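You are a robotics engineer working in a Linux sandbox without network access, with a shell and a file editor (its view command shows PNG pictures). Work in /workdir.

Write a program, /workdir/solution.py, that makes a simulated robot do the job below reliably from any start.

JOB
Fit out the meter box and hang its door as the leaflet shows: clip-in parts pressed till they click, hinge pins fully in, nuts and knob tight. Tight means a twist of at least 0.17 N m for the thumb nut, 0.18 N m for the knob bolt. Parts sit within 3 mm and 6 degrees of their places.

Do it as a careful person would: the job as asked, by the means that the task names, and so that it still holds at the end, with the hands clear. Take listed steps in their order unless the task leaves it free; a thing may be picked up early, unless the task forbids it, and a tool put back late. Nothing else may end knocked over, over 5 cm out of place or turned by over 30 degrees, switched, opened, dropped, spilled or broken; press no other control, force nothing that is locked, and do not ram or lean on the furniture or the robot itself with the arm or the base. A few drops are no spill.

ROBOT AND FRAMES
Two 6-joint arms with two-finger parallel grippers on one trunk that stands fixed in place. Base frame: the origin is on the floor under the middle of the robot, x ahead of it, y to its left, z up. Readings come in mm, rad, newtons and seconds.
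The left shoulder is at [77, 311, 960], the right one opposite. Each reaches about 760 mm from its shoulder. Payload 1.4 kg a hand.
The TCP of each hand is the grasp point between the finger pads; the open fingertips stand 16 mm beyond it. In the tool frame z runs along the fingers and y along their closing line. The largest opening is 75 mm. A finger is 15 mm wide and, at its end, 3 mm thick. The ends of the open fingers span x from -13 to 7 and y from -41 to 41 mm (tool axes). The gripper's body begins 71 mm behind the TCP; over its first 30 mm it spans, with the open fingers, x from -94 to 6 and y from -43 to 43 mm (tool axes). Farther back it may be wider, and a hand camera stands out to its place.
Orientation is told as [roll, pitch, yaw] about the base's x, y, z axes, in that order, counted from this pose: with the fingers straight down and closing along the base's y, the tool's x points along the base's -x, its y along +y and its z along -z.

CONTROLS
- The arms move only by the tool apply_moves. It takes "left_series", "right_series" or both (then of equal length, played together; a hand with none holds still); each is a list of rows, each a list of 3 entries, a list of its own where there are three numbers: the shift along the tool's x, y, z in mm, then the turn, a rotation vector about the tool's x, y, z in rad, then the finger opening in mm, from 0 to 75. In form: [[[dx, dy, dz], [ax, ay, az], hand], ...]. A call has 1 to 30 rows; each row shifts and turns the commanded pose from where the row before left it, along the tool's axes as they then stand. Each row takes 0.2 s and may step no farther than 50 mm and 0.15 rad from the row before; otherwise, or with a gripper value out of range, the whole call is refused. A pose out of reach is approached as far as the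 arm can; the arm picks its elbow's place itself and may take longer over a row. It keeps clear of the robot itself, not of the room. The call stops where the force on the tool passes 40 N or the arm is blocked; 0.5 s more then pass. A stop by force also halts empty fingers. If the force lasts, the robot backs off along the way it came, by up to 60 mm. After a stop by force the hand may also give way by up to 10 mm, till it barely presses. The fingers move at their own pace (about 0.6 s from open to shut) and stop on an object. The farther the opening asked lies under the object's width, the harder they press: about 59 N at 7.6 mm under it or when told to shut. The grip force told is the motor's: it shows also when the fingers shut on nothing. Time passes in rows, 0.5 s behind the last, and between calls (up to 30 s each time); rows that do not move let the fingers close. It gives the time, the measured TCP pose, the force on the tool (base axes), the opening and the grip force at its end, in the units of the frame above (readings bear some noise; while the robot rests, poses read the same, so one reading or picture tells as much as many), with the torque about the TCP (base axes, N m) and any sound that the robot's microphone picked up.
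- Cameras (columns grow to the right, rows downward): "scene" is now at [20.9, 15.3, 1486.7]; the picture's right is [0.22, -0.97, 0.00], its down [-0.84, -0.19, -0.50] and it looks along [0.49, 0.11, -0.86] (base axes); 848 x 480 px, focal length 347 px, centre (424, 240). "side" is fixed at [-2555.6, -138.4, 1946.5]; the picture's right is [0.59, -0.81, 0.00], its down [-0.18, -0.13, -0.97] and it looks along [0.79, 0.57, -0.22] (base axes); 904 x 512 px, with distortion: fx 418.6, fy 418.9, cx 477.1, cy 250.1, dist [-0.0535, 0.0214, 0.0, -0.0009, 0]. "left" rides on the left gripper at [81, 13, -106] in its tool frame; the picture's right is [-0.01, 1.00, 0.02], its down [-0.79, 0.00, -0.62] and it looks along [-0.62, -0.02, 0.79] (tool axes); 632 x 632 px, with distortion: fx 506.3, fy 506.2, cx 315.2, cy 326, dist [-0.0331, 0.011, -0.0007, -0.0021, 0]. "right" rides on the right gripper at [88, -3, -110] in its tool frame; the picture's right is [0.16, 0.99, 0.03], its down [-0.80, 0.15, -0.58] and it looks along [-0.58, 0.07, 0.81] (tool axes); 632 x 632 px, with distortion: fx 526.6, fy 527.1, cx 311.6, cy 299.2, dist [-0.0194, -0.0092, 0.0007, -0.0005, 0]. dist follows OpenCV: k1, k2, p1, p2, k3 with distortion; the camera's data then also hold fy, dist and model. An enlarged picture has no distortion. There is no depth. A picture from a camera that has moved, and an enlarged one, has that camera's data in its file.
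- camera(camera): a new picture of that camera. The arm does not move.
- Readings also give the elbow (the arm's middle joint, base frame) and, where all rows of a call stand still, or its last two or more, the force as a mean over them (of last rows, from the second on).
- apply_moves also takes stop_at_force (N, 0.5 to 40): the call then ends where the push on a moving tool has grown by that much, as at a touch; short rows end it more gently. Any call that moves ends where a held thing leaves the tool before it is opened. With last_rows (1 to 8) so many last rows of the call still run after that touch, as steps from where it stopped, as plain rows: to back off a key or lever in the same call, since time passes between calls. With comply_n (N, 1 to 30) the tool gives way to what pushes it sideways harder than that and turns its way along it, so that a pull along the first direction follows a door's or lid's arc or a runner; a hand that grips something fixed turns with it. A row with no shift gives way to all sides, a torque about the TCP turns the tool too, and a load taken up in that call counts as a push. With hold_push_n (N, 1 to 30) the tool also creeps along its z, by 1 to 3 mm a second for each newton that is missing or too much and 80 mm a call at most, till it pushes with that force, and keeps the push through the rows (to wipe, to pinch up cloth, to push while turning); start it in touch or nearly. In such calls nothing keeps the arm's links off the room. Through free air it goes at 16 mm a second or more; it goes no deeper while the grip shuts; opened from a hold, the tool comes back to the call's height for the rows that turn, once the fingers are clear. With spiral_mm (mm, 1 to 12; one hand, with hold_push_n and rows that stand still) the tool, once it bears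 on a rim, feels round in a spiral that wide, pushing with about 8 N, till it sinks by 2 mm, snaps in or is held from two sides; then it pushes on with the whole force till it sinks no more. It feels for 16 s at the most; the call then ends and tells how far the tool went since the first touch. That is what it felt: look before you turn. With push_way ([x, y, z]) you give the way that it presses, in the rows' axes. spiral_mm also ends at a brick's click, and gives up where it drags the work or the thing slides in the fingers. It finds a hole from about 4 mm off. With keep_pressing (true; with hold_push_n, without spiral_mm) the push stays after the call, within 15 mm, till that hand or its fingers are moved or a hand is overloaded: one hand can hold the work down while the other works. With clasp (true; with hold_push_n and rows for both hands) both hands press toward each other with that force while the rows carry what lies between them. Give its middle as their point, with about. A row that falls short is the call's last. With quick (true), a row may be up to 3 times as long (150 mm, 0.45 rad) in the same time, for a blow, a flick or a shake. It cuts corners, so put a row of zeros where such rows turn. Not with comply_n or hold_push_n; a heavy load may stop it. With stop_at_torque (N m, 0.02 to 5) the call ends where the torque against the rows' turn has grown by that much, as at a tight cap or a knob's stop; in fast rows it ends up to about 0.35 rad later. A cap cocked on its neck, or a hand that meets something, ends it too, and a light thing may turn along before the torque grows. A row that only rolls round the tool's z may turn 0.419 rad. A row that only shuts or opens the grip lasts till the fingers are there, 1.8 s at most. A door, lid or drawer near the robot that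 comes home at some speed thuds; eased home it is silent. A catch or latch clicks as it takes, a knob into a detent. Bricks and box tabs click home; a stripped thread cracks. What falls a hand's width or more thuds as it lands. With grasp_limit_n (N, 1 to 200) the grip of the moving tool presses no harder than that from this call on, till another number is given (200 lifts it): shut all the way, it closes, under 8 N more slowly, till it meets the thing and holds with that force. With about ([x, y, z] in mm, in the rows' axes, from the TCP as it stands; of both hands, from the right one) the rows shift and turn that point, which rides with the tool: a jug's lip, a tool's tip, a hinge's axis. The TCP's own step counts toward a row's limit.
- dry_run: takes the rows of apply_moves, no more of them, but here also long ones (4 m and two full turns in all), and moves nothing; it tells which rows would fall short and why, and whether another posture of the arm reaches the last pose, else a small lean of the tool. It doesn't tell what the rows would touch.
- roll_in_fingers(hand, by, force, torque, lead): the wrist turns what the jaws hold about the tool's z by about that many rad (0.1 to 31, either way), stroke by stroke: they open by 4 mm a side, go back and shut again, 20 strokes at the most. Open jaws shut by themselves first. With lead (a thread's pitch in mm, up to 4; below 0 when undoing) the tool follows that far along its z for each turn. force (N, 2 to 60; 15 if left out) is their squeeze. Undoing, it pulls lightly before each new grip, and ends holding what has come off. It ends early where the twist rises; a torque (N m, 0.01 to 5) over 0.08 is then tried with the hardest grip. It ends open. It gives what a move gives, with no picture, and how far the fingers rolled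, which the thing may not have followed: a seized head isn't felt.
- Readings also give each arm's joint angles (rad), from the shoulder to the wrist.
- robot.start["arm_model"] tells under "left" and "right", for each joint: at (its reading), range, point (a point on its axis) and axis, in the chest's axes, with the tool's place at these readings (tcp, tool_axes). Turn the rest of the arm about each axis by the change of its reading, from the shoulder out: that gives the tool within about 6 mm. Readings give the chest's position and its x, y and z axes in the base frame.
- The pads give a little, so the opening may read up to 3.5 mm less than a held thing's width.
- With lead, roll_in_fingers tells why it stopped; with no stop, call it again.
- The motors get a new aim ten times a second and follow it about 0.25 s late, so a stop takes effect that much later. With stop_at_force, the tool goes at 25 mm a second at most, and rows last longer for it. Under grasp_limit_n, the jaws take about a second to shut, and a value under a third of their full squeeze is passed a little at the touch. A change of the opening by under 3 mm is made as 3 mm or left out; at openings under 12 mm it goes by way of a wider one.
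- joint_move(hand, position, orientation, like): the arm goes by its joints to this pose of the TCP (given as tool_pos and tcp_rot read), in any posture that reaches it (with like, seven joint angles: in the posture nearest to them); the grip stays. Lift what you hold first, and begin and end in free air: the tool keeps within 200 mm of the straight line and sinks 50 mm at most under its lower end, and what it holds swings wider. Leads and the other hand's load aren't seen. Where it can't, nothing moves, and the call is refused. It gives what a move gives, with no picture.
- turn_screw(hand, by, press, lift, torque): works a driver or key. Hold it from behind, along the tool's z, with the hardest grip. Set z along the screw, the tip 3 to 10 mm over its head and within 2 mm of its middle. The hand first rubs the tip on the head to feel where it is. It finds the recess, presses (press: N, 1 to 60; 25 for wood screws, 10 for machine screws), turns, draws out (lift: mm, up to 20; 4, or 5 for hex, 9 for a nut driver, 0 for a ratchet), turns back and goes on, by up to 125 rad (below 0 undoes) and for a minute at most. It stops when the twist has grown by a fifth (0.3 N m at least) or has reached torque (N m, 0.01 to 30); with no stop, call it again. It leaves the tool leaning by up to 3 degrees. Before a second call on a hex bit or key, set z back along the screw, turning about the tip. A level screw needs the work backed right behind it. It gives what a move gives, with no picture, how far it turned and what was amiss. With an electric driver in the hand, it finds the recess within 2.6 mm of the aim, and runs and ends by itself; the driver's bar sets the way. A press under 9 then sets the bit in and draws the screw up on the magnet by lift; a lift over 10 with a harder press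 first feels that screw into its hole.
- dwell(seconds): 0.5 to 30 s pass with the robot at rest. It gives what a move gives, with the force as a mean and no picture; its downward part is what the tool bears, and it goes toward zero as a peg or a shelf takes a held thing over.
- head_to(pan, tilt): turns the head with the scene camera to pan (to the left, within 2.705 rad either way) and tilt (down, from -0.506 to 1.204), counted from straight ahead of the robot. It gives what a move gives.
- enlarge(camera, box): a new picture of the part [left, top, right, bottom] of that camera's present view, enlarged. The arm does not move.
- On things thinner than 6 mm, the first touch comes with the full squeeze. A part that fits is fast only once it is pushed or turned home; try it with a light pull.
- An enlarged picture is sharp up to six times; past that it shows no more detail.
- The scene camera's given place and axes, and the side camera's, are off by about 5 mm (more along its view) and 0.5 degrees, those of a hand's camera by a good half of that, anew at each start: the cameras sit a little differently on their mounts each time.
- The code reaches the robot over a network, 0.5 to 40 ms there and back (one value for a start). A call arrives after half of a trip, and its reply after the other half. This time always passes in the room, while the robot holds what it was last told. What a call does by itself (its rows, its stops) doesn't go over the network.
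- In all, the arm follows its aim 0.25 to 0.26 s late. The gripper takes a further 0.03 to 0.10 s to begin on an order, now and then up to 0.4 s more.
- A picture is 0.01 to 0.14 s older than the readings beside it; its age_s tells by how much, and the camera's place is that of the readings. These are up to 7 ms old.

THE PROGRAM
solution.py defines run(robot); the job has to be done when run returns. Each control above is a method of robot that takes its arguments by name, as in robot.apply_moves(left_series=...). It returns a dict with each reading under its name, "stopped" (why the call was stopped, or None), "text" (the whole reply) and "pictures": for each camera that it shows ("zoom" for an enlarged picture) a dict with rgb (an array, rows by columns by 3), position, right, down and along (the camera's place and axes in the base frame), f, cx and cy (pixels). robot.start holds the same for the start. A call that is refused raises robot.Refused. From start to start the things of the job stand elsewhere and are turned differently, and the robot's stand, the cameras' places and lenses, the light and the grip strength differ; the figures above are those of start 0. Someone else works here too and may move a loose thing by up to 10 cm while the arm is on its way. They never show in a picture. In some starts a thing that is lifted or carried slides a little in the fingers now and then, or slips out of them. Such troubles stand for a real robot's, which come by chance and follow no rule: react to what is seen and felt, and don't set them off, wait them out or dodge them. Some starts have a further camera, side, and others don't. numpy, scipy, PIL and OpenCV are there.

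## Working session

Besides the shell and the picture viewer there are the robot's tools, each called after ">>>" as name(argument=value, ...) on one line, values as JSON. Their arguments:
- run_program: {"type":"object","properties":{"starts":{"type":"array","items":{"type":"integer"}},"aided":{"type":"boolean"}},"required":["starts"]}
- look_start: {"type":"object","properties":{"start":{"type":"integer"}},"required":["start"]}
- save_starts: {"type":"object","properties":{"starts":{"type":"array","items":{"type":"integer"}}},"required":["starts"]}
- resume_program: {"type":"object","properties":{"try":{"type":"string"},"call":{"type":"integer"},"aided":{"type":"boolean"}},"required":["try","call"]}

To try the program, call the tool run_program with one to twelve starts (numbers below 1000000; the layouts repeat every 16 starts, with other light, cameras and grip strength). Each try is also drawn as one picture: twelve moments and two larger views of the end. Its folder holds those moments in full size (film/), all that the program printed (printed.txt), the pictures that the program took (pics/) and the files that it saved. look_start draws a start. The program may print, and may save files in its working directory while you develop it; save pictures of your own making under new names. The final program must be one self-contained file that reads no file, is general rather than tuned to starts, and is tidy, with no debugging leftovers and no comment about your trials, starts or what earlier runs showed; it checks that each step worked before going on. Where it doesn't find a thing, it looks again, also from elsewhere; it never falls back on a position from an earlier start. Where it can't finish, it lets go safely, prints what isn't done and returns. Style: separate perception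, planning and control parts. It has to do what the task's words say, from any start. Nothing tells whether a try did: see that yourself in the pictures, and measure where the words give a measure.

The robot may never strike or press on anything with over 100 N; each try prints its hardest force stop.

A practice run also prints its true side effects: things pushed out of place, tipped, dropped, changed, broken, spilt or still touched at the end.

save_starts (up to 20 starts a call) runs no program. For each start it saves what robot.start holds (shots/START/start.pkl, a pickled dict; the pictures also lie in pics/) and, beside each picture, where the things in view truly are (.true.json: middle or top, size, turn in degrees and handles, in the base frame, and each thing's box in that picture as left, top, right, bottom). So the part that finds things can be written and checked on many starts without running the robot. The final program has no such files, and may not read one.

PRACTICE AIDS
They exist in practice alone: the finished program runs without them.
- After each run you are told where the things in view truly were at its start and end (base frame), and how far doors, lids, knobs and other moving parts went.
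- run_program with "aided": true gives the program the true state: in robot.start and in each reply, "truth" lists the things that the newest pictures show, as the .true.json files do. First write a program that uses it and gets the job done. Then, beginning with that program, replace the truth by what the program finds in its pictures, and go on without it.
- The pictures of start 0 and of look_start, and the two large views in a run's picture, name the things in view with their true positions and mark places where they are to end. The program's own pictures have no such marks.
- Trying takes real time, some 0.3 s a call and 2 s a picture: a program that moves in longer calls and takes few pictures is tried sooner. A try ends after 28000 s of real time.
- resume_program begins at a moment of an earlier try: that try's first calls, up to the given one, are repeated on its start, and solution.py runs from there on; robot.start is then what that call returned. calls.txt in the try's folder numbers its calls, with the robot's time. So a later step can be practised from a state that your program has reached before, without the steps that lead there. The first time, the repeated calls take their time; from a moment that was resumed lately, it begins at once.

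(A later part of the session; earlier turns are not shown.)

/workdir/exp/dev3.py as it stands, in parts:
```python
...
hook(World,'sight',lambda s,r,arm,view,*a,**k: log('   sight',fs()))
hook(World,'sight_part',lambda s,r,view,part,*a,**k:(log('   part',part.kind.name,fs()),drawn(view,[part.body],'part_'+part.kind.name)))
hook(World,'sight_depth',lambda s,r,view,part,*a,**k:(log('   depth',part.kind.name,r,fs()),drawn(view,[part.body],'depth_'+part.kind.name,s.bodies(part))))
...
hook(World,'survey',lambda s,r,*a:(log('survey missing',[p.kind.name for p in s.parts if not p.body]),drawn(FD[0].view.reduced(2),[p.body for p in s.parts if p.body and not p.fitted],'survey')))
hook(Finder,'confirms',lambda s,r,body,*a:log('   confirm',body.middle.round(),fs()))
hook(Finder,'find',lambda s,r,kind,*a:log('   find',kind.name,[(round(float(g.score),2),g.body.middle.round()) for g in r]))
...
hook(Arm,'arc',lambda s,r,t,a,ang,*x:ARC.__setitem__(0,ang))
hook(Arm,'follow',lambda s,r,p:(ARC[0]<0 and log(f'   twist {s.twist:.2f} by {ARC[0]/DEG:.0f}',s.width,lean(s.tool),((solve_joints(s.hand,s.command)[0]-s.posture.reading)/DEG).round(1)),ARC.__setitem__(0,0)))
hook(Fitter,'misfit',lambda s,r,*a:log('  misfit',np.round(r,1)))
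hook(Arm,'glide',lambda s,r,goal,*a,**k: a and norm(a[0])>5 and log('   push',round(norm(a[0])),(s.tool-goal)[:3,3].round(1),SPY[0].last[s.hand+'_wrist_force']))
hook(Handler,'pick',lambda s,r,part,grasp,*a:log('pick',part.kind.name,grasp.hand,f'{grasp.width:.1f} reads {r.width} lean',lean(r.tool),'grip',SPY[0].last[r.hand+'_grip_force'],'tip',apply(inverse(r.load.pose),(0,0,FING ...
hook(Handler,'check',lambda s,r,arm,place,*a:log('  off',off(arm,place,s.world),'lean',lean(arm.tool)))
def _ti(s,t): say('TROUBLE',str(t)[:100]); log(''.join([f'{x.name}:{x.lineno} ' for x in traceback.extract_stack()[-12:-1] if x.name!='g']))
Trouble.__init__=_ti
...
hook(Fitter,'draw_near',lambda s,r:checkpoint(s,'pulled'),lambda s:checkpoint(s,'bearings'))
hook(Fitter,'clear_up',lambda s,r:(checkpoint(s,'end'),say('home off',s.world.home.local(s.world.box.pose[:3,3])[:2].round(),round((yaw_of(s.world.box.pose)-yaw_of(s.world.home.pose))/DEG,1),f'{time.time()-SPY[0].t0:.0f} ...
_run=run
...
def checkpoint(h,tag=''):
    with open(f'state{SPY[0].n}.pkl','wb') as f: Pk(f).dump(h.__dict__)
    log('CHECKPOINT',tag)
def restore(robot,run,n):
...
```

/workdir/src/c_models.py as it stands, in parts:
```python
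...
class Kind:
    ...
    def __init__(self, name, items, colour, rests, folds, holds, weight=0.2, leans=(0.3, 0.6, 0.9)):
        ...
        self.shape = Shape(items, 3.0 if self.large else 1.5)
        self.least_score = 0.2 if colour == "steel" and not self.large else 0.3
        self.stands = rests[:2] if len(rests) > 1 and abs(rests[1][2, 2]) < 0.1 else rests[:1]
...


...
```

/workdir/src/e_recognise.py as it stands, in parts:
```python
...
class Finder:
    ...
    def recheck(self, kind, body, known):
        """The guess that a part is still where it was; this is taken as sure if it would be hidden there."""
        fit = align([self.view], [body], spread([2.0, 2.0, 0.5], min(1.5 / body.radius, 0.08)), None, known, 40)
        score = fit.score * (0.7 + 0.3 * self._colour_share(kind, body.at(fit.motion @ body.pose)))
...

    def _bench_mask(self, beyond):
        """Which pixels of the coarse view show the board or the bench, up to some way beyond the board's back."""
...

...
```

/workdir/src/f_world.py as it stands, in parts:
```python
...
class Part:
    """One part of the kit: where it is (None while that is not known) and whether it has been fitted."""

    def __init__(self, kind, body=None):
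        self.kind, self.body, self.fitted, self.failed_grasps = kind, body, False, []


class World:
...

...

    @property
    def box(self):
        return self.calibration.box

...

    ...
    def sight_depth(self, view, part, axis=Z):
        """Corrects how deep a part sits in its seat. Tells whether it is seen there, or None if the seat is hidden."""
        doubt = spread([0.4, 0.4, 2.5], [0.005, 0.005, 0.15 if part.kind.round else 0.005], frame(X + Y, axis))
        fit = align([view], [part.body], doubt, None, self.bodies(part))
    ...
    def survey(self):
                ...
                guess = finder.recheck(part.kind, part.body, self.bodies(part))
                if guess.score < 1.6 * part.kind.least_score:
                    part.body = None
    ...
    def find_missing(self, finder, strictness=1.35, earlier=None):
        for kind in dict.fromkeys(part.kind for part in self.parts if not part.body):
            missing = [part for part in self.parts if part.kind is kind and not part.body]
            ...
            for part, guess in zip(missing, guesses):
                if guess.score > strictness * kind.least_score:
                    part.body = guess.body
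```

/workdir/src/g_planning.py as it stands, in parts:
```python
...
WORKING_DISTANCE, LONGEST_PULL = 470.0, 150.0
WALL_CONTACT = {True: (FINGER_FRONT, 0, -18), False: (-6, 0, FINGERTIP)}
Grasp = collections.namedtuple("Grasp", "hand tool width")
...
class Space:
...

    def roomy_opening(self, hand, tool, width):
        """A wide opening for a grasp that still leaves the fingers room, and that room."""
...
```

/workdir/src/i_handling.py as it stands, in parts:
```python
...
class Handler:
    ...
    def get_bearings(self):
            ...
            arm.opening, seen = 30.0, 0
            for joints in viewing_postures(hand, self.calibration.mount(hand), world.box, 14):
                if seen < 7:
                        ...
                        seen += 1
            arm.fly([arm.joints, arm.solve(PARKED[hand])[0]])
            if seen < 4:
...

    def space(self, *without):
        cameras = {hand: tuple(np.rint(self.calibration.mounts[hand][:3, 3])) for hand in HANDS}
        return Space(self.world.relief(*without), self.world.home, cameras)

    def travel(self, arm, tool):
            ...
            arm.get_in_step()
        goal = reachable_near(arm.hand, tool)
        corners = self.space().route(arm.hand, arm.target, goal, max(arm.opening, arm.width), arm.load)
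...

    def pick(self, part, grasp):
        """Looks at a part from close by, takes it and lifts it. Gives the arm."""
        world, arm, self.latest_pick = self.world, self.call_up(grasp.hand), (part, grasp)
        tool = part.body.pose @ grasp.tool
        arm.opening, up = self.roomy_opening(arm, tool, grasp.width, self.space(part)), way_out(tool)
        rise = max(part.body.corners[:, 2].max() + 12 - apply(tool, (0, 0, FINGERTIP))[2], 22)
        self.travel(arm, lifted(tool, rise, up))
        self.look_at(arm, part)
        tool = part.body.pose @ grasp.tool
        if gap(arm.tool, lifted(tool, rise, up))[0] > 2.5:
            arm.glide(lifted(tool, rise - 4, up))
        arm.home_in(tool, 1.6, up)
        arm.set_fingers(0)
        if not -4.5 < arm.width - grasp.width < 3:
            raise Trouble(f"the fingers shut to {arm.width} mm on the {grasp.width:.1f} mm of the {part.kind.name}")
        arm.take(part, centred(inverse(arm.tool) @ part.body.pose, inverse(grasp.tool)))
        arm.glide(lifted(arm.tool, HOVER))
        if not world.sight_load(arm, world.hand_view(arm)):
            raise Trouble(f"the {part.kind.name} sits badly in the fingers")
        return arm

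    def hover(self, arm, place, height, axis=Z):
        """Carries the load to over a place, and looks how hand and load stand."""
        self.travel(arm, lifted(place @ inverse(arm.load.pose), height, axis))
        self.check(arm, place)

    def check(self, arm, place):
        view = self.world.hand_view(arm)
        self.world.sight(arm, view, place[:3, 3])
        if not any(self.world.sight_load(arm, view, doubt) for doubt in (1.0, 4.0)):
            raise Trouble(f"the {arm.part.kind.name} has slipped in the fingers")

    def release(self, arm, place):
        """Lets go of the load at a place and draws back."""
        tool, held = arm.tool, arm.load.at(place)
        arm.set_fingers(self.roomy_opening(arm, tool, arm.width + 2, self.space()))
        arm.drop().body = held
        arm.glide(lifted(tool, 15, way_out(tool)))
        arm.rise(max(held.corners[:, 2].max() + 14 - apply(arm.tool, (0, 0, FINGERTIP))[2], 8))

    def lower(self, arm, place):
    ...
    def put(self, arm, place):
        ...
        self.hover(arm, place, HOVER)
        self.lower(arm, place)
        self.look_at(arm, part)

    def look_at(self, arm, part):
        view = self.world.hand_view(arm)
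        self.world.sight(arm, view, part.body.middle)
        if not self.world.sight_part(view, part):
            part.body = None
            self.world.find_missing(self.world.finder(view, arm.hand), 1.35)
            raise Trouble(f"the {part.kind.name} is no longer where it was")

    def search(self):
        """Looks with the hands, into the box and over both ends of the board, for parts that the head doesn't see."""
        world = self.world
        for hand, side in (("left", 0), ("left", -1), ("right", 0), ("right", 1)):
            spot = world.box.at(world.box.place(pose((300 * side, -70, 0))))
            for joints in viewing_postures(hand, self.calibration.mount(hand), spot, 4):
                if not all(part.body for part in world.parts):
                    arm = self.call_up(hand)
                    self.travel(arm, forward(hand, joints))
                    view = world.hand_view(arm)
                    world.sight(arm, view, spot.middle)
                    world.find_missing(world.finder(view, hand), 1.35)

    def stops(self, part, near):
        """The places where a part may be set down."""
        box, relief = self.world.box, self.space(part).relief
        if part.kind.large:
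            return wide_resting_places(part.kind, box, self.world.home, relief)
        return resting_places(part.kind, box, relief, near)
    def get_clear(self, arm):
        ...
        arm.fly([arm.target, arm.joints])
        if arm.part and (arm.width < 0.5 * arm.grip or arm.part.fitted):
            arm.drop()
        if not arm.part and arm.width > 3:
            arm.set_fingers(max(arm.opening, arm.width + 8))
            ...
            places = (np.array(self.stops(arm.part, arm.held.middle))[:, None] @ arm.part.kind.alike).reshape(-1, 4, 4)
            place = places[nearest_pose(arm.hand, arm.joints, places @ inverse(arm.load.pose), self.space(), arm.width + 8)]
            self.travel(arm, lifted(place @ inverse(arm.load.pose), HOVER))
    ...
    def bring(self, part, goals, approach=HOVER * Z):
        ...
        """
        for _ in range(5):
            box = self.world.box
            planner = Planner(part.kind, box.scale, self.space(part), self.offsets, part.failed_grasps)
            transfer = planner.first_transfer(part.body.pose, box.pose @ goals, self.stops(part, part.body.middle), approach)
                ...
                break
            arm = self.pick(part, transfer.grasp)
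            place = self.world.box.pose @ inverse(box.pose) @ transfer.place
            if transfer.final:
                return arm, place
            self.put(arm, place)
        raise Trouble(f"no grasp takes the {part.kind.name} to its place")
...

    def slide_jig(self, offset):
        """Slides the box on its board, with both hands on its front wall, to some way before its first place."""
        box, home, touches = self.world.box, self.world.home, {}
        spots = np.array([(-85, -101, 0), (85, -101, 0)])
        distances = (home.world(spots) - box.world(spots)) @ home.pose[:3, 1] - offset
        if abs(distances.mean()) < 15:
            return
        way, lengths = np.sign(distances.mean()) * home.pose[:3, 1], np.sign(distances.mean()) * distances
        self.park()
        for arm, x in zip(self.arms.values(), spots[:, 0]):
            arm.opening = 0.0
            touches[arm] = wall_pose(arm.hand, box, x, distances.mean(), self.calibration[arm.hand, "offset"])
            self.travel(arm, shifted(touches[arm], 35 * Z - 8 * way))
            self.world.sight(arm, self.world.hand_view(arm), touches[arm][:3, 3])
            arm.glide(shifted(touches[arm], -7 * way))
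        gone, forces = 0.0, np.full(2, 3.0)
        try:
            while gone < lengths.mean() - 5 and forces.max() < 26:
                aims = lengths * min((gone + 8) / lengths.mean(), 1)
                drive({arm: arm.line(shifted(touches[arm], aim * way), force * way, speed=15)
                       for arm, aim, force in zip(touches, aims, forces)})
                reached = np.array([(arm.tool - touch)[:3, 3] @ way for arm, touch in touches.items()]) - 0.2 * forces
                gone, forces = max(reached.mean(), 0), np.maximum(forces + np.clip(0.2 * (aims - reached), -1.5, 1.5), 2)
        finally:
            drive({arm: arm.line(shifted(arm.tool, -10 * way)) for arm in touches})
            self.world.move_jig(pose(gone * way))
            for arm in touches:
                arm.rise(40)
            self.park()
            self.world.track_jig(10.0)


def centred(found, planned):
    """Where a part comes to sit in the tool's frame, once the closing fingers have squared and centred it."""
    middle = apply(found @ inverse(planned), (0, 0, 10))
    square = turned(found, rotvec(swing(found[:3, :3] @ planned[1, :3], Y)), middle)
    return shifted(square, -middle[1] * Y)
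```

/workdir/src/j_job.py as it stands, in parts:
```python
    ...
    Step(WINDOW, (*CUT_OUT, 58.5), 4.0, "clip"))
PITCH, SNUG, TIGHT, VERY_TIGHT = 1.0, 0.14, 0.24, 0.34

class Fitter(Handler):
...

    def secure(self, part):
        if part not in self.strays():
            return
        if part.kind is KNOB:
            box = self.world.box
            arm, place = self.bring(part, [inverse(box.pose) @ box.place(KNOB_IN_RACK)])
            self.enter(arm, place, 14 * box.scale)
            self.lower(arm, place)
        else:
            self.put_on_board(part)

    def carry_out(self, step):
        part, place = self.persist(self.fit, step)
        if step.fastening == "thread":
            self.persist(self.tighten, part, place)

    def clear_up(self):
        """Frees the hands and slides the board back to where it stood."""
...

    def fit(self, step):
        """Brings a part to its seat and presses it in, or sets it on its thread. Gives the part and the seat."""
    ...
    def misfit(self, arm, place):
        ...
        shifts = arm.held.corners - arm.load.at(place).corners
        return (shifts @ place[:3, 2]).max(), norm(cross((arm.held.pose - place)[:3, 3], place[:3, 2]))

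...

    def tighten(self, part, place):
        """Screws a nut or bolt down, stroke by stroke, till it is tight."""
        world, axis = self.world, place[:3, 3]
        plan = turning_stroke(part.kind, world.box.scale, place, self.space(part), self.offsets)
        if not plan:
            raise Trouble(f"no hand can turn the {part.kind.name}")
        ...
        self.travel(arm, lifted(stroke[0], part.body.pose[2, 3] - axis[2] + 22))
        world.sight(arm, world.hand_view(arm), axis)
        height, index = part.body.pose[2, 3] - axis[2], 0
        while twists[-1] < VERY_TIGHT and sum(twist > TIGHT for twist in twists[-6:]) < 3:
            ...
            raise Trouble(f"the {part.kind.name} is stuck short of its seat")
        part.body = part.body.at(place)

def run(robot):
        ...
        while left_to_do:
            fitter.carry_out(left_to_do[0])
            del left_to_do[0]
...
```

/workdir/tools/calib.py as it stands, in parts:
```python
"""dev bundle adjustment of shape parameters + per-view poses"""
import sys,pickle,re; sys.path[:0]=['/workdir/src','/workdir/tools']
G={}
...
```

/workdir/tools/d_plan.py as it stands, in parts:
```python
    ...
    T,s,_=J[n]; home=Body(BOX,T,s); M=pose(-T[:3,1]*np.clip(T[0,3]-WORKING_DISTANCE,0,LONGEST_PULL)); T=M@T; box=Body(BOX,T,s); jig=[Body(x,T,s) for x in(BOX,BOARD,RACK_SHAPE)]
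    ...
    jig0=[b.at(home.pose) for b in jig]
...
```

```bash
cd /workdir && cat > /tmp/e3.py <<'EOF'
import sys; sys.path.insert(0,'/workdir/tools')
from ed import *
f='src/e_recognise.py'
cut(f,'        fit = align([self.view], [body], spread([2.0, 2.0, 0.5]','    def _bench_mask','''        turn = min(1.5 / body.radius, 0.08)
        doubt = spread([2.0, 2.0, 0.5], 0) + spread(0, [turn, turn, 0.25 if kind.round else turn], body.pose)
        fit = align([self.view], [body], doubt, None, known, 60)
        score = fit.score * (0.8 + 0.3 * self._colour_share(kind, body.at(fit.motion @ body.pose)))
        spin = pose(rotation=rot(Z * (fit.twist[3:] @ body.pose[:3, 2]) * kind.round))
        return Guess(1.0 if fit.samples < 25 else score * ramp(norm(fit.twist[:3]), 12, 4), body.at(body.pose @ spin), False, 0)

''')
f='src/f_world.py'
cut(f,'                if guess.score < 1.6','        for kind in dict','''                part.body = guess.body if guess.score > part.kind.least_score + SURE else None
                earlier[part.kind] += [] if part.body else [guess]
        for margin in (SURE, -0.03):
            self.find_missing(finder, margin, earlier)

    def find_missing(self, finder, margin=0.1, earlier=None):
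        """Takes the guesses for missing parts whose score lies by a margin over the least one."""
''')
sub(f,'strictness * kind.least_score','kind.least_score + margin')
sub(f,'KIT = (','SURE = 0.2\nKIT = (')
f='src/c_models.py'
sub(f,'''        self.least_score = 0.2 if colour == "steel" and not self.large else 0.3''','''        self.least_score = 0.3 if self.large else {"steel": 0.2, "grey": 0.23}.get(colour, 0.3)''')
f='src/i_handling.py'
sub(f,'viewing_postures(hand, self','viewing_postures(arm.chain, self')
sub(f,'arm.solve(PARKED[hand])','arm.chain.solve(PARKED[hand])')
cut(f,'    @property\n    def offsets','    def space(','')
sub(f,'''        return Space(self.world.relief(*without), self.world.home, cameras)''','''        chains = {hand: arm.chain for hand, arm in self.arms.items()}
        return Space(self.world.relief(*without), self.world.home, chains, cameras)''')
sub(f,'reachable_near(arm.hand, tool)','arm.chain.reach_for(tool)')
cut(f,'    def roomy_opening','    def hover(','''    def pick(self, part, grasp):
        """Looks at a part from close by, takes it and lifts it. Gives the arm, or None if there is no room after all."""
        world, arm, self.latest_pick = self.world, self.call_up(grasp.hand), (part, grasp)
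        tool = part.body.pose @ grasp.tool
        arm.opening, up = self.space(part).roomy_opening(arm.hand, tool, grasp.width)[0], way_out(tool)
        rise = max(part.body.corners[:, 2].max() + 12 - apply(tool, (0, 0, FINGERTIP))[2], 22)
        self.travel(arm, lifted(tool, rise, up))
        self.look_at(arm, part)
        tool = part.body.pose @ grasp.tool
        opening, room = self.space(part).roomy_opening(arm.hand, tool, grasp.width)
        if room < -1:
            return None
        if abs(opening - arm.opening) > 2.5:
            arm.set_fingers(opening)
        if gap(arm.tool, lifted(tool, rise, up))[0] > 2.5:
            arm.glide(lifted(tool, rise - 4, up))
        self.straddle(arm, part, grasp)
        arm.set_fingers(0)
        if not -4.5 < arm.width - grasp.width < 3:
            raise Trouble(f"the fingers shut to {arm.width} mm on the {grasp.width:.1f} mm of the {part.kind.name}")
        arm.take(part, centred(inverse(arm.tool) @ part.body.pose, inverse(grasp.tool)))
        arm.glide(lifted(arm.tool, HOVER))
        view = world.hand_view(arm)
        if not any(world.sight_load(arm, view, doubt) for doubt in (2.0, 4.0)):
            raise Trouble(f"the {part.kind.name} sits badly in the fingers")
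        return arm

    def straddle(self, arm, part, grasp):
        """Brings the open fingers round a part, and looks whether they are."""
        for tolerance in (2.3, 2.8, 3.5):
            tool = part.body.pose @ grasp.tool
            arm.home_in(tool, 1.6, way_out(tool))
            view = self.world.hand_view(arm)
            self.world.sight(arm, view, part.body.middle)
            self.world.sight_part(arm, view, part)
            if gap(arm.tool, part.body.pose @ grasp.tool)[0] < tolerance:
                return
        raise Trouble(f"the fingers don't get round the {part.kind.name}")

''')
sub(f,'self.roomy_opening(arm, tool, arm.width + 2, self.space())','self.space().roomy_opening(arm.hand, tool, arm.width + 2)[0]')
cut(f,'    def look_at(','    def stops(','''    def look_at(self, arm, part):
        """Corrects the places of a lying part and of its neighbours."""
        world, view = self.world, self.world.hand_view(arm)
        world.sight(arm, view, part.body.middle)
        if not world.sight_part(arm, view, part):
            part.body = None
            world.find_missing(world.finder(view, arm.hand))
            raise Trouble(f"the {part.kind.name} is no longer where it was")
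        for other in world.parts:
            if other is not part and other.body and not other.fitted and other.body.distance(part.body.middle) < 45:
                world.sight_part(arm, view, other)

    def search(self):
        """Looks with the hands, into the box and over both ends of the board, for parts that the head doesn't see."""
        world = self.world
        for hand, side in (("left", 0), ("left", -1), ("right", 0), ("right", 1)):
            arm, spot = self.arms[hand], world.box.at(world.box.place(pose((300 * side, -70, 0))))
            for joints in viewing_postures(arm.chain, self.calibration.mount(hand), spot, 4):
                if not all(part.body for part in world.parts):
                    with contextlib.suppress(Trouble):
                        self.travel(self.call_up(hand), arm.chain.forward(joints))
                        view = world.hand_view(arm)
                        world.sight(arm, view, spot.middle)
                        world.find_missing(world.finder(view, hand))

''')
sub(f,'''            place = places[nearest_pose(arm.hand, arm.joints, places @ inverse(arm.load.pose), self.space(), arm.width + 8)]''',
'''            place = places[self.space().nearest_pose(arm.hand, arm.joints, places @ inverse(arm.load.pose), arm.width + 8)]''')
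sub(f,'self.space(part), self.offsets, part','self.space(part), part')
sub(f,'        for _ in range(5):\n            box','        for _ in range(7):\n            box')
sub(f,'''            if transfer.final:
                return arm, place
            self.put(arm, place)''','''            if arm and transfer.final:
                return arm, place
            if arm:
                self.put(arm, place)''')
cut(f,'    def slide_jig(','def centred(','''    def slide_jig(self, offset):
        """Slides the box on its board, with both hands on its front wall, to some way before its first place."""
        home, spots = self.world.home, np.array([(x, -101, 0) for x in WALL_GRIPS])
        for tolerance in (12, 12, 15, 20, 30):
            distances = (home.world(spots) - self.world.box.world(spots)) @ home.pose[:3, 1] - offset
            if abs(distances.mean()) < tolerance:
                return
            self.shove(distances)
        raise Trouble("the board does not slide")

    def shove(self, distances):
        """Pushes or pulls the places of the front wall that the hands take, each by its distance, or till one slips."""
        box, back, pulling = self.world.box, self.world.home.pose[:3, 1], distances.mean() < 0
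        way, lengths, contact = (-back, -distances, WALL_CONTACT[True]) if pulling else (back, distances, WALL_CONTACT[False])
        arms, firsts, lasts = list(self.arms.values()), [], []
        self.park()
        for arm, x, distance in zip(arms, WALL_GRIPS, distances):
            firsts.append(wall_pose(arm.chain, box, x, pulling))
            lasts.append(wall_pose(arm.chain, box.at(shifted(box.pose, distance * back)), x, pulling))
            arm.opening, before = 0.0, shifted(firsts[-1], -7 * way)
            self.travel(arm, before @ pose(-45 * Z) if pulling else lifted(before, 35))
            self.world.sight(arm, self.world.hand_view(arm), before[:3, 3])
            arm.glide(before)
        gone, forces, downs, risen = 0.0, np.full(2, 3.0), np.zeros(2), np.zeros(2)
        try:
            while gone < lengths.mean() - 4 and forces.max() < 26 and risen.max() < 22:
                share = min((gone + 8) / lengths.mean(), 1)
                tools = [blend(first, last, share) for first, last in zip(firsts, lasts)]
                drive({arm: arm.line(tool, force * way - down * Z, apply(tool, contact), speed=15)
                       for arm, tool, force, down in zip(arms, tools, forces, downs)})
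                moved = np.array([apply(arm.tool, contact) - apply(first, contact) for arm, first in zip(arms, firsts)])
                reached, risen = moved @ way - 0.1 * forces, moved[:, 2]
                gone, forces = max(reached.mean(), 0), np.maximum(forces + np.clip(0.2 * (share * lengths - reached), -1.5, 1.5), 2)
                downs = np.clip(downs + 0.15 * risen, 0, 8)
        finally:
            drive({arm: arm.line(shifted(arm.tool, -10 * way)) for arm in arms})
            self.world.move_jig(pose(gone * way))
            for arm in arms:
                arm.fly([arm.target, arm.chain.reach_for(arm.tool @ pose(-48 * Z))])
            self.park()
            self.world.track_jig(20.0)


''')
sub('src/g_planning.py','WALL_CONTACT = {','WALL_GRIPS, WALL_CONTACT = (-85, 85), {')
sub('src/j_job.py','self.space(part), self.offsets)','self.space(part))')
EOF
python3 /tmp/e3.py; grep -n "" runs/036_start3/log.txt | sed -n '/CHECKPOINT bear/,$p' | grep -v confirm | head -5 | cut -c1-200; grep -c . runs/036_start0/log.txt;  grep "twist\|nut\|knob" runs/036_start4/log.txt | sed -n '1,400p' | awk '{printf "%s ", ($3=="twist")?$4:"\n"$0"\n"}' | grep -v "^ *$" | cut -c1-330 | head -50
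```

```text
41:[54 88s] CHECKPOINT bearings
42:[55 111s] NOTE the right forearm leant on something, up to 7 N
43:[56 111s]    sight 0.75 n92 [-3.1 -0.   0.3] [ 0.1 -0.  -0.3]
44:[56 111s]    part cable grommet 0.62 n179 [ 0.7  0.2 -0.6] [ 0.6 -0.8  0.7]
45:[57 113s] NOTE the right forearm leant on something, up to 7 N
1027
[49 91s]    find thumb nut [(0.74, array([479.,  26., 765.])), (0.71, array([505., -48., 765.]))]
[355 596s]    part thumb nut 0.70 n102 [ 0.4 -1.  -0.4] [ 0.  -0.  -1.8]
[362 606s] pick thumb nut left 21.9 reads 21.3 lean 14 grip 55.1 tip [ 0.1 -0.5  6.4] plan [ 0.5 -0.9  6.9]
 0.06 0.05 0.04 0.05 0.03 0.05 0.02 0.04 0.05 0.08 0.09 0.09 0.04 0.01 0.08 0.04 0.05 0.04 0.05 0.05 0.10 0.03 0.03 0.06 0.02 0.05 0.05 0.09 0.09 0.04 0.06 0.03 0.02 0.05 0.06 0.00 0.09 0.07 0.07 0.07 0.07 0.05 0.06 0.05 0.04 0.08 0.06 0.05 0.17 0.33 0.09 0.36 
[533 954s]    depth thumb nut True 0.73 n106 [ 0.2  0.3 -0.3] [-0.   0.  -2.1]
[533 954s] CHECKPOINT thumb nut
[540 974s]    part thumb nut 0.58 n80 [ 0.6 -0.5 -1.4] [-0.4 -0.   1.4]
[544 978s] pick thumb nut right 21.9 reads 21.3 lean 8 grip 55.1 tip [ 0.8 -0.3  7.5] plan [ 0.5 -0.3  6.8]
 0.03 0.02 0.03 0.00 0.06 0.03 0.04 0.05 0.05 0.00 0.02 0.07 0.05 0.05 0.06 0.01 0.00 -0.03 0.08 0.05 0.02 -0.01 0.02 0.06 0.00 0.00 0.02 0.04 0.04 0.01 0.02 0.01 -0.01 0.03 0.05 0.00 0.03 0.04 0.04 0.02 0.08 0.06 0.04 0.05 0.05 0.04 -0.01 0.09 0.05 0.39 
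[707 1300s]    depth thumb nut True 0.83 n102 [ 0.3 -0.2  0.6] [ 0.1 -0.  -1.7]
[707 1300s] CHECKPOINT thumb nut
[1031 1847s]    part knob bolt 0.73 n120 [ 0.8 -0.3 -0. ] [ 0.1  1.  -0.1]
[1037 1855s] pick knob bolt left 28.3 reads 28.4 lean 14 grip 55.1 tip [ 0.6 -0.1 18.8] plan [ 1.7 -0.  19.1]
[1060 1898s] TROUBLE the fingers missed the knob bolt
 0.00 -0.01 0.01 0.04 
[1098 1951s] TROUBLE the fingers missed the knob bolt
[1124 1978s] TROUBLE the fingers missed the knob bolt
[1150 2005s] TROUBLE the fingers missed the knob bolt
[1175 2030s] TROUBLE the fingers missed the knob bolt
[1200 2054s] TROUBLE the fingers missed the knob bolt
[1226 2081s] TROUBLE the fingers missed the knob bolt
[1253 2111s] TROUBLE the fingers missed the knob bolt
[1253 2111s] TROUBLE the fingers missed the knob bolt
```

```bash
cd /workdir && cat > /tmp/e4.py <<'EOF'
import sys; sys.path.insert(0,'/workdir/tools')
from ed import *
f='src/j_job.py'
cut(f,'Step = ','PITCH, SNUG','''Step = collections.namedtuple("Step", "kind fastening seat rim inside turn", defaults=[np.eye(3)])
PANEL = np.array([0, 27.5, RAIL_TOP])
STEPS = (  # A part that is off centre is stopped at `rim` over its seat; one that has entered is lower than `inside`.
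    *(Step(CABLE_GROMMET, "clip", (*at, -3.2), 5.5, 3.8) for at in CABLE_HOLES),
    Step(EARTH_GROMMET, "clip", (*EARTH_HOLE, -3.2), 5.5, 3.8),
    Step(FUSE_BOARD, "rest", PANEL, 14.2, 11.0),
    *(Step(NUT, "thread", (*at, RAIL_TOP + 4.1), 11.0, 8.2) for at in STUDS),
    *(Step(CARRIER, "clip", PANEL + (*at, BASE_FLOOR), 8.3, 6.8) for at in FUSE_BASES),
    Step(LINK, "clip", PANEL + (*LINK_FRAME, 4.1), 5.0, 3.3),
    Step(SWITCH, "clip", PANEL + (*SWITCH_FRAME, 4.1), 5.0, 3.3),
    Step(METER, "clip", PANEL + (*METER_FRAME, 4.1), 5.0, 3.3),
    Step(COVER, "clip", PANEL + (*METER_FRAME, 4.1) + (0, -31.45, 7.9), 10.3, 7.0),
    Step(DOOR, "rest", (0, 0, 49.0), 11.0, 8.0),
    *(Step(PIN, "slide", (side * (HINGE_END - 43.5), HINGE_Y, HINGE_Z), 43.5, 35.0, rot(side * Y * math.pi / 2))
      for side in (-1, 1)),
    Step(KNOB, "thread", (*KNOB_HOLE, 48.5), 13.0, 8.0),
    Step(WINDOW, "clip", (*CUT_OUT, 58.5), 4.0, 2.8))
KNOB_TO_RACK = Step(KNOB, "rest", KNOB_IN_RACK[:3, 3], 14.0, 9.0, KNOB_IN_RACK[:3, :3])
''')
cut(f,'    def secure(','    def clear_up','''    def secure(self, part):
        if part not in self.strays():
            return
        if part.kind is KNOB:
            self.bed_down(*self.fetch(part, KNOB_TO_RACK), KNOB_TO_RACK)
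        else:
            self.put_on_board(part)

    def carry_out(self, step):
        part = next((part for part in self.world.parts if part.fitted is step), None) or self.fit(step)
        if step.fastening == "thread":
            self.tighten(part, step)

''')
cut(f,'    def fit(self','    def tighten(','''    def fetch(self, part, step):
        box = self.world.box
        seat = pose(np.multiply(step.seat, box.scale), step.turn)
        return self.bring(part, [seat], (step.rim * box.scale + 18) * box.pose[:3, :3] @ step.turn[:, 2])

    def fit(self, step):
        """Brings a part to its seat and presses it in, or sets it on its thread. Gives the part."""
        parts = [part for part in self.world.parts if part.kind is step.kind and part.body and not part.fitted]
        if not parts:
            raise Trouble(f"no {step.kind.name} is to be seen")
        part = min(parts, key=lambda part: norm(part.body.middle - self.world.box.world(step.seat)))
        arm, place = self.fetch(part, step)
        try:
            {"clip": self.clip_in, "thread": self.start_thread}.get(step.fastening, self.bed_down)(arm, place, step)
        except Trouble:
            if step.fastening == "clip" and "snap" in arm.sounds:
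                part.fitted, part.body = step, Body(part.kind.shape, place, self.world.box.scale)
            elif step.fastening == "slide" and arm.part:
                arm.glide(lifted(place @ inverse(arm.load.pose), step.rim + 8, place[:3, 2]))
            raise
        part.fitted = step
        return part

    def misfit(self, arm, place):
        """Looks how far the load still stands out of its seat, at its worst corner, and how far it is aside."""
        self.check(arm, place)
        shifts = arm.held.corners - arm.load.at(place).corners
        return (shifts @ place[:3, 2]).max(), norm(cross((arm.held.pose - place)[:3, 3], place[:3, 2]))

    def offers(self, arm, place, step):
        """Offers the load to its seat with a light push, again and again. Yields whether it is in, and how far aside."""
        axis, rim = place[:3, 2], step.rim * self.world.box.scale
        mouth = lifted(place, rim, axis)
        if self.space().blindness(arm.hand, lifted([mouth @ inverse(arm.load.pose)], 10), mouth[:3, 3] + 10 * Z)[0] > 0.5:
            self.hover(arm, lifted(mouth, 18, axis), 27)
        self.hover(arm, mouth, 18, axis)
        for attempt in range(12):
            arm.glide(lifted(mouth @ inverse(arm.load.pose), 7, axis))
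            self.check(arm, place)
            tool = mouth @ inverse(arm.load.pose)
            path, push = arm.line(tool, speed=12), -(3 + 0.5 * attempt) * axis
            arm.follow(path + arm.line(lifted(tool, -min(rim / 2, 6), axis), push, place[:3, 3], start=path[-1]))
            height, aside = self.misfit(arm, place)
            yield height < step.inside * self.world.box.scale and aside < 3.5, aside
        raise Trouble(f"the {step.kind.name} does not enter its seat")

    def press(self, arm, tool, axis, point, forces):
        """Presses harder and harder, till something is heard to snap in. Tells whether it did."""
        for force in forces:
            if "snap" not in arm.sounds:
                arm.glide(tool, -force * axis, point)
        arm.glide(tool)
        return "snap" in arm.sounds

    def clip_in(self, arm, place, step):
        """Presses the load till it clicks: first as it is held, then with the fingertips on its top."""
        part, axis, opening = arm.part, place[:3, 2], arm.width - 10 if arm.width > 27 else 0
        for entered, aside in self.offers(arm, place, step):
            tool = place @ inverse(arm.load.pose)
            if entered or aside < 1.2 or "snap" in arm.sounds:
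                if self.press(arm, tool, axis, place[:3, 3], (10, 16, 22)):
                    return self.release(arm, place)
                if self.misfit(arm, place)[0] < step.inside:
                    break
        self.release(arm, place)
        tool, point = pressing_pose(part.body, tool, opening)
        arm.set_fingers(opening)
        arm.home_in(lifted(tool, 4, axis), 2.0, axis)
        arm.glide(lifted(tool, 1, axis), -3 * axis, point)
        clicked = self.press(arm, tool, axis, point, (12, 18, 24, 28, 32, 35))
        arm.glide(lifted(tool, 14, axis))
        if not clicked:
            raise Trouble(f"the {part.kind.name} does not click")

    def start_thread(self, arm, place, step):
        if any(entered for entered, _ in self.offers(arm, place, step)):
            self.release(arm, lifted(place, (arm.held.pose - place)[2, 3]))

    def bed_down(self, arm, place, step):
        """Pushes a part that only rests or slides in its seat all the way in, lets go of it and looks at it."""
        part, axis = arm.part, place[:3, 2]
        for entered, _ in self.offers(arm, place, step):
            for force in (6, 9, 12) * entered:
                arm.glide(place @ inverse(arm.load.pose), -(arm.weight + force) * axis, place[:3, 3], speed=20)
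                height, aside = self.misfit(arm, place)
                if height < (2.5 if part.kind.large else force / 6):
                    arm.glide(place @ inverse(arm.load.pose), -arm.weight * Z - axis, place[:3, 3])
                    self.release(arm, place)
                    return self.inspect(arm, part, place, 2.0)
                if aside > 6:
                    break

    def inspect(self, arm, part, place, tolerance):
        """Looks whether a part is in its seat and stands out by no more than a tolerance."""
        view, axis = self.world.hand_view(arm), place[:3, 2]
        if self.world.sight(arm, view, place[:3, 3]) and self.world.sight_depth(view, part, axis) is False:
            part.fitted = None
            raise Trouble(f"the {part.kind.name} is not seen in its seat")
        if (part.body.pose - place)[:3, 3] @ axis > tolerance:
            raise Trouble(f"the {part.kind.name} stands out of its seat")

''')
cut(f,'    def tighten(','        if not plan','''    def tighten(self, part, step):
        """Screws a nut or bolt down, stroke by stroke, till it is tight."""
        world, place = self.world, self.world.box.place(pose(step.seat))
        axis, plan = place[:3, 3], turning_stroke(part.kind, world.box.scale, place, self.space(part))
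''')
sub(f,'''        world.sight(arm, world.hand_view(arm), axis)
        height, index''','''        part.fitted = None
        self.inspect(arm, part, place, step.inside)
        part.fitted, height, index''')
sub(f,'= part.body.pose[2, 3] - axis[2], 0','= step, part.body.pose[2, 3] - axis[2], 0')
cut(f,'''        view = world.hand_view(arm)
        world.sight(arm, view, axis)''','        part.body = part.body.at(place)','''        self.inspect(arm, part, place, 2.0)
''')
sub(f,'fitter.carry_out(left_to_do[0])','fitter.persist(fitter.carry_out, left_to_do[0])')
sub(f,'return (shifts @ place[:3, 2]).max(), norm','return float((shifts @ place[:3, 2]).max()), norm')
sub(f,'for force in (6, 9, 12) * entered:','for force in (6, 9, 12) if entered else ():')
f='src/f_world.py'
sub(f,'and whether it has been fitted.','and the step that has fitted it, if any.')
sub(f,'kind, body, False, []','kind, body, None, []')
sub(f,'''spread([0.4, 0.4, 2.5], [0.005, 0.005, 0.15 if part.kind.round else 0.005], frame(X + Y, axis))''','''spread([0.8, 0.8, 2.5], [0.005, 0.005, 0.22 if part.kind.round else 0.005], frame(X + Y, axis))''')
f='src/i_handling.py'
sub(f,'def pick(self, part, grasp):','def pick(self, part, grasp, away):')
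sub(f,'takes it and lifts it. Gives the arm, or None if there is no room after all.','takes it and shifts it away. Gives the arm, or None if it has no room.')
sub(f,'arm.glide(lifted(arm.tool, HOVER))','arm.glide(shifted(arm.tool, away))')
sub(f,'''            arm = self.pick(part, transfer.grasp)
''','''            way = (transfer.place - part.body.pose)[:3, 3]
            seated = transfer.final and norm(way) < norm(approach) and norm(cross(way, unit(approach))) < 4
            arm = self.pick(part, transfer.grasp, approach if seated else HOVER * Z)
''')
cut(f,'        if arm.part and (arm.width < 0.5','        if not arm.part and arm.width','''        lost = arm.part and (arm.width < 0.5 * arm.grip or arm.part.fitted) and (arm.held, arm.drop())
''')
sub(f,'''            self.lower(arm, place)
        self.park(arm)
''','''            self.lower(arm, place)
        self.park(arm)
        if lost:
            lost[1].body = lost[1].body or lost[0]
''')
f='exp/dev3.py'
sub(f,"lambda s,r,view,part,*a,**k:(log('   part'","lambda s,r,arm,view,part,*a,**k:(log('   part'")
sub(f,"hook(Finder,'confirms',lambda s,r,body,*a:log('   confirm',body.middle.round(),fs()))","hook(Finder,'recheck',lambda s,r,kind,body,*a:r.score<kind.least_score+.25 and log('   recheck',kind.name,body.middle.round(),round(r.score,2),fs()))")
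sub(f,"((solve_joints(s.hand,s.command)[0]-s.posture.reading)/DEG).round(1)","(s.posture.lead/DEG).round(1)")
sub(f,"lambda s,r,part,grasp,*a:log('pick',","lambda s,r,part,grasp,*a:say('NO ROOM',part.kind.name) if not r else log('pick',")
sub(f,"say('TROUBLE',str(t)[:100]); log(''","say('TROUBLE',str(t)[:100]); log(str(t)[100:],''")
sub(f,"f'{time.time()-SPY[0].t0:.0f}s real'","f'{time.time()-SPY[0].t0:.0f}s real {time.process_time():.0f}s cpu'")
sub(f,"log('CHECKPOINT',tag)","log('CHECKPOINT',tag,f'{time.time()-SPY[0].t0:.0f}s real {time.process_time():.0f}s cpu')")
f='tools/d_plan.py'
sub(f,'Space(rel,home,cams),offs)','Space(rel,home,AS_READ,cams))'); sub(f,'Space(rel,home,cams); P=Planner(kind,s,sp,offs)','Space(rel,home,AS_READ,cams); P=Planner(kind,s,sp)'); sub(f,'sp,offs)','sp)'); sub(f,'st.entry','st.rim'); sub(f,"if k!='knob bolt'","if k not in('knob bolt','hinge pin')")
EOF
python3 /tmp/e4.py && ./mk.sh dev3.py && python3 -m pyflakes solution.py 2>/dev/null | head; cd tools; export OMP_NUM_THREADS=1; python3 d_find.py 1 7 10; (python3 d_plan.py 0 1 2 3 4 5 6 7 > /tmp/p1.txt & python3 d_plan.py 8 9 10 11 12 13 14 15 > /tmp/p2.txt; wait); cat /tmp/p1.txt /tmp/p2.txt
```

```text
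 1 r11 r46 r48 do 59|6 bo 68|- me 58|- wi 74|- bo 33|28 sw 61|24 co 72|- ca 67 63 57|- li 61|4 gr 75 57|22 gr 77|- nu 77 70|- bo 28|11 17s
 7 r65 r48 r48 do 62|- bo 70|- me 65|- wi 51|- sw 63|23 co 83|- ca 64 54 53|- li 59|- gr 77 61|- gr 77|- nu 77 65|- 15s
10 r5 r52 r50 do 65|2 bo 64|- me 61|- wi 83|- bo 36|34 sw 62|19 co 80|- ca 59 54 53|15 li 55|- gr 75 70|12 gr 62|- nu 60 34|- bo 41|5 nu 34|16 17s
 0 x 470 y  73 gr:L7>8 nu:L23>23 | gr:L7>8 gr:L0>0 gr:L0>0 bo:R30>30 nu:L8>8(l135@0) nu:R7>8(r150@8) ca:R30>60 ca:R0>0R30>60 ca:R0>0R52>38R23>23 li:R22>23 sw:R22>68L8>8 me:R0>0L30>30 co:R30>30 do:L7>8 pi:L38>40 pi:L30>30R22>62 bo:L0>0(l180@0) wi:L8>8 11s
 1 x 471 y -67 ca:L45>45 ca:R22>68 gr:R0>0 gr:R22>23 nu:R7>8 | gr:R0>0 gr:R0>0 gr:L0>0 bo:R23>23 nu:L7>8(l142@8) nu:R8>8(r142@0) ca:R15>15 ca:R0>0R30>60 ca:R30>30 li:R0>0 sw:R30>30 me:R15>15 co:R22>23 do:L30>30 pi:L38>47 pi:L0>0R30>30 bo:L8>8(r180@0) wi:R22>23 11s
 2 x 470 y 100 gr:L28>15 gr:L22>23L52>38 gr:R15>15 nu:L15>15 | gr:L8>8 gr:L0>0 gr:L0>0 bo:R15>15L15>15 nu:L0>0(l128@0) nu:L1>0(l150@15) ca:R37>38 ca:R30>60 ca:R7>8R52>38R30>30 li:R23>23 sw:R52>38L38>38 me:L23>23 co:R37>38 do:L0>0 pi:L30>33 pi:L23>23R15>76 bo:L0>0(l180@0) wi:L7>8 11s
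 3 x 502 y 134 gr:L15>15 gr:R7>8 nu:R7>8 | gr:L0>0 gr:L0>0 gr:R0>0L15>15 bo:R22>23L0>0 nu:L7>8(l120@0) nu:L30>30(l90@8) ca:R22>23R38>52 ca:R30>60 ca:R23>68L23>23 li:L0>0 sw:R15>15L30>30 me:L15>15 co:L22>23 do:L22>23 pi:L33>41 pi:L8>75 bo:L0>0(l180@0) wi:L8>8 7s
 4 x 485 y -26 wi:L0>0 ca:R32>0R45>45 gr:R60>30 gr:L28>0 | gr:L0>0 gr:R0>0 gr:L0>0 bo:R23>23 nu:L0>0(l142@8) nu:R8>8(r135@0) ca:R23>23 ca:R0>0R38>52 ca:R22>23 li:R0>0 sw:R22>68L23>23 me:R23>23 co:R23>23 do:L30>30 pi:L45>47 pi:L8>8R45>47 bo:L8>8(r180@0) wi:L30>30 11s
 5 x 471 y  99 wi:L27>8 gr:R31>15 nu:L27>30 | gr:L0>0 gr:L0>0 gr:R0>0L0>0 bo:R22>23L15>15 nu:L0>0(l135@0) nu:L0>0(r135@15) ca:L30>30L52>38L23>23 ca:L30>30 ca:R30>30 li:R22>23 sw:R0>0L23>23 me:R0>0L30>30 co:R38>38 do:L8>8 pi:L30>30 pi:L30>30R7>8R30>33 bo:L0>0(l180@0) wi:L8>8 11s
 6 x 508 y  47 ca:R52>38 ca:R71>23 gr:L0>0 nu:R15>15 nu:L53>38 | gr:L0>0 gr:L8>8 gr:L0>0 bo:R22>23L30>30 nu:L8>8(l105@0) nu:R15>15(r82@15) ca:R38>38 ca:R30>30 ca:R0>0R52>38R30>30 li:R23>23 sw:R45>45R0>0L38>38 me:L30>30 co:R30>30 do:L22>23 pi:L38>47 pi:L0>0R45>47 bo:L0>0(l180@0) wi:L22>23 10s
 7 x 470 y  -5 wi:L10>15 co:R18>8 ca:R14>45 gr:R0>0 nu:L15>15 | gr:L0>0 gr:R0>0 gr:L0>0 bo:R23>23 nu:L8>8(l135@0) nu:R8>8(r142@0) ca:R23>23 ca:R0>0R30>60 ca:R7>8R30>60R15>15 li:R0>0 sw:R0>0R38>52L15>15 me:R30>30 co:R15>15 do:L23>23 pi:L30>33 pi:L8>8R45>45 bo:L0>0(l180@0) wi:L23>23 8s
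 8 x 470 y 130 gr:L33>15 | gr:L0>0 gr:L0>0 gr:L0>0 bo:R0>0L0>0 nu:L0>0(l120@0) nu:L0>0(l82@0) ca:L15>15 ca:L23>23 ca:R46>45R30>30 li:R0>0L23>23 sw:R43>45L30>30 me:L15>15 co:L30>30 do:L15>15 pi:L15>21 pi:L8>60 bo:L0>0(l180@0) wi:L0>0 8s
 9 x 470 y 140 me:L0>0 gr:L22>23 nu:R30>60L23>23R52>38 | gr:L0>0 gr:L0>0 gr:L0>0 bo:R30>30L8>8 nu:L7>8(l128@0) nu:L8>8(l82@0) ca:L30>60L15>15 ca:R30>60 ca:R22>68L15>15 li:R30>30 sw:L15>75L23>23 me:L0>0 co:R0>0L30>30 do:L0>0 pi:L40>47 pi:L15>76 bo:L0>0(l180@0) wi:L7>8 11s
10 x 514 y  70 ca:R24>68 gr:L22>23 gr:R75>15R37>52 nu:R53>38 | gr:L0>0 gr:L30>30 gr:L0>0 bo:R0>0L23>23 nu:L6>8(l135@0) nu:R23>23(l90@23) ca:L30>30 ca:R30>30L0>0L45>45 ca:R30>30 li:R30>30 sw:R30>30L15>15 me:R0>0L38>38 co:R38>38 do:L22>23 pi:L38>40 pi:L21>15R45>52 bo:L0>0(l180@0) wi:L8>8 11s
11 x 471 y 158 ca:L47>45 ca:R22>23R52>38 gr:L7>8 gr:L52>38 nu:R15>15 | gr:L8>8 gr:L0>0 gr:L0>0 bo:R38>38L8>8 nu:L8>8(l128@0) nu:L23>23(l165@15) ca:L15>15 ca:L15>15 ca:R38>38 li:L30>30 sw:R0>0R30>60L0>0 me:L15>15 co:R0>0L23>23 do:L0>0 pi:L30>33 pi:L15>76 bo:L0>0(l180@0) wi:L22>23 12s
12 x 470 y 172 ca:R0>0R45>45 gr:L0>0 nu:L22>23 nu:L7>8 | gr:L0>0 gr:L0>0 gr:L0>0 bo:R37>38L8>8 nu:L8>8(l120@0) nu:L8>8(l82@0) ca:L15>15 ca:R30>60 ca:R22>68L15>15 li:L30>30 sw:R0>0R38>52L23>23 me:L15>15 co:R0>0L30>30 do:L0>0 pi:L40>40 pi:L15>15R30>77 bo:L0>0(l180@0) wi:L0>0 12s
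13 x 492 y 150 ca:R23>68 nu:R7>8 nu:L7>8 | gr:L15>15 gr:L0>0 gr:L0>0 bo:R23>23L0>0 nu:L8>8(l120@0) nu:R23>23(l90@8) ca:R0>0R30>60 ca:L23>23 ca:R0>0R45>45R38>38 li:L30>30 sw:R45>45R0>0L23>23 me:L0>0 co:R0>0L23>23 do:L8>8 pi:L33>41 pi:L15>76 bo:L0>0(l180@0) wi:L0>0 11s
14 x 514 y -25 gr:L30>30 nu:L22>23 nu:R30>30 | gr:L0>0 gr:R0>0 gr:L0>0 bo:R22>23 nu:L0>0(l142@15) nu:R0>0(r142@8) ca:R30>60 ca:R30>60 ca:R7>8R45>45R23>23 li:R15>15 sw:R37>52L30>30 me:R8>8R30>30 co:R30>30 do:L30>30 pi:L47>52 pi:L21>15R30>33 bo:L8>8(r180@8) wi:L30>30 10s
15 x 470 y  70 nu:R30>30 | gr:L0>0 gr:L0>0 gr:L0>0 bo:R30>30 nu:L0>0(l128@0) nu:R7>8(r150@8) ca:R23>23R30>60 ca:R30>60 ca:R0>0L52>38L30>30 li:R22>23 sw:R0>0R38>52L8>8 me:L37>38 co:R30>30 do:L8>8 pi:L23>27 pi:L30>30R15>61 bo:L0>0(l180@0) wi:L15>15 11s
```

```bash
cd /workdir && mkdir -p bak/34 && cp -r src exp/dev3.py bak/34/
```

```text
(no output)
```

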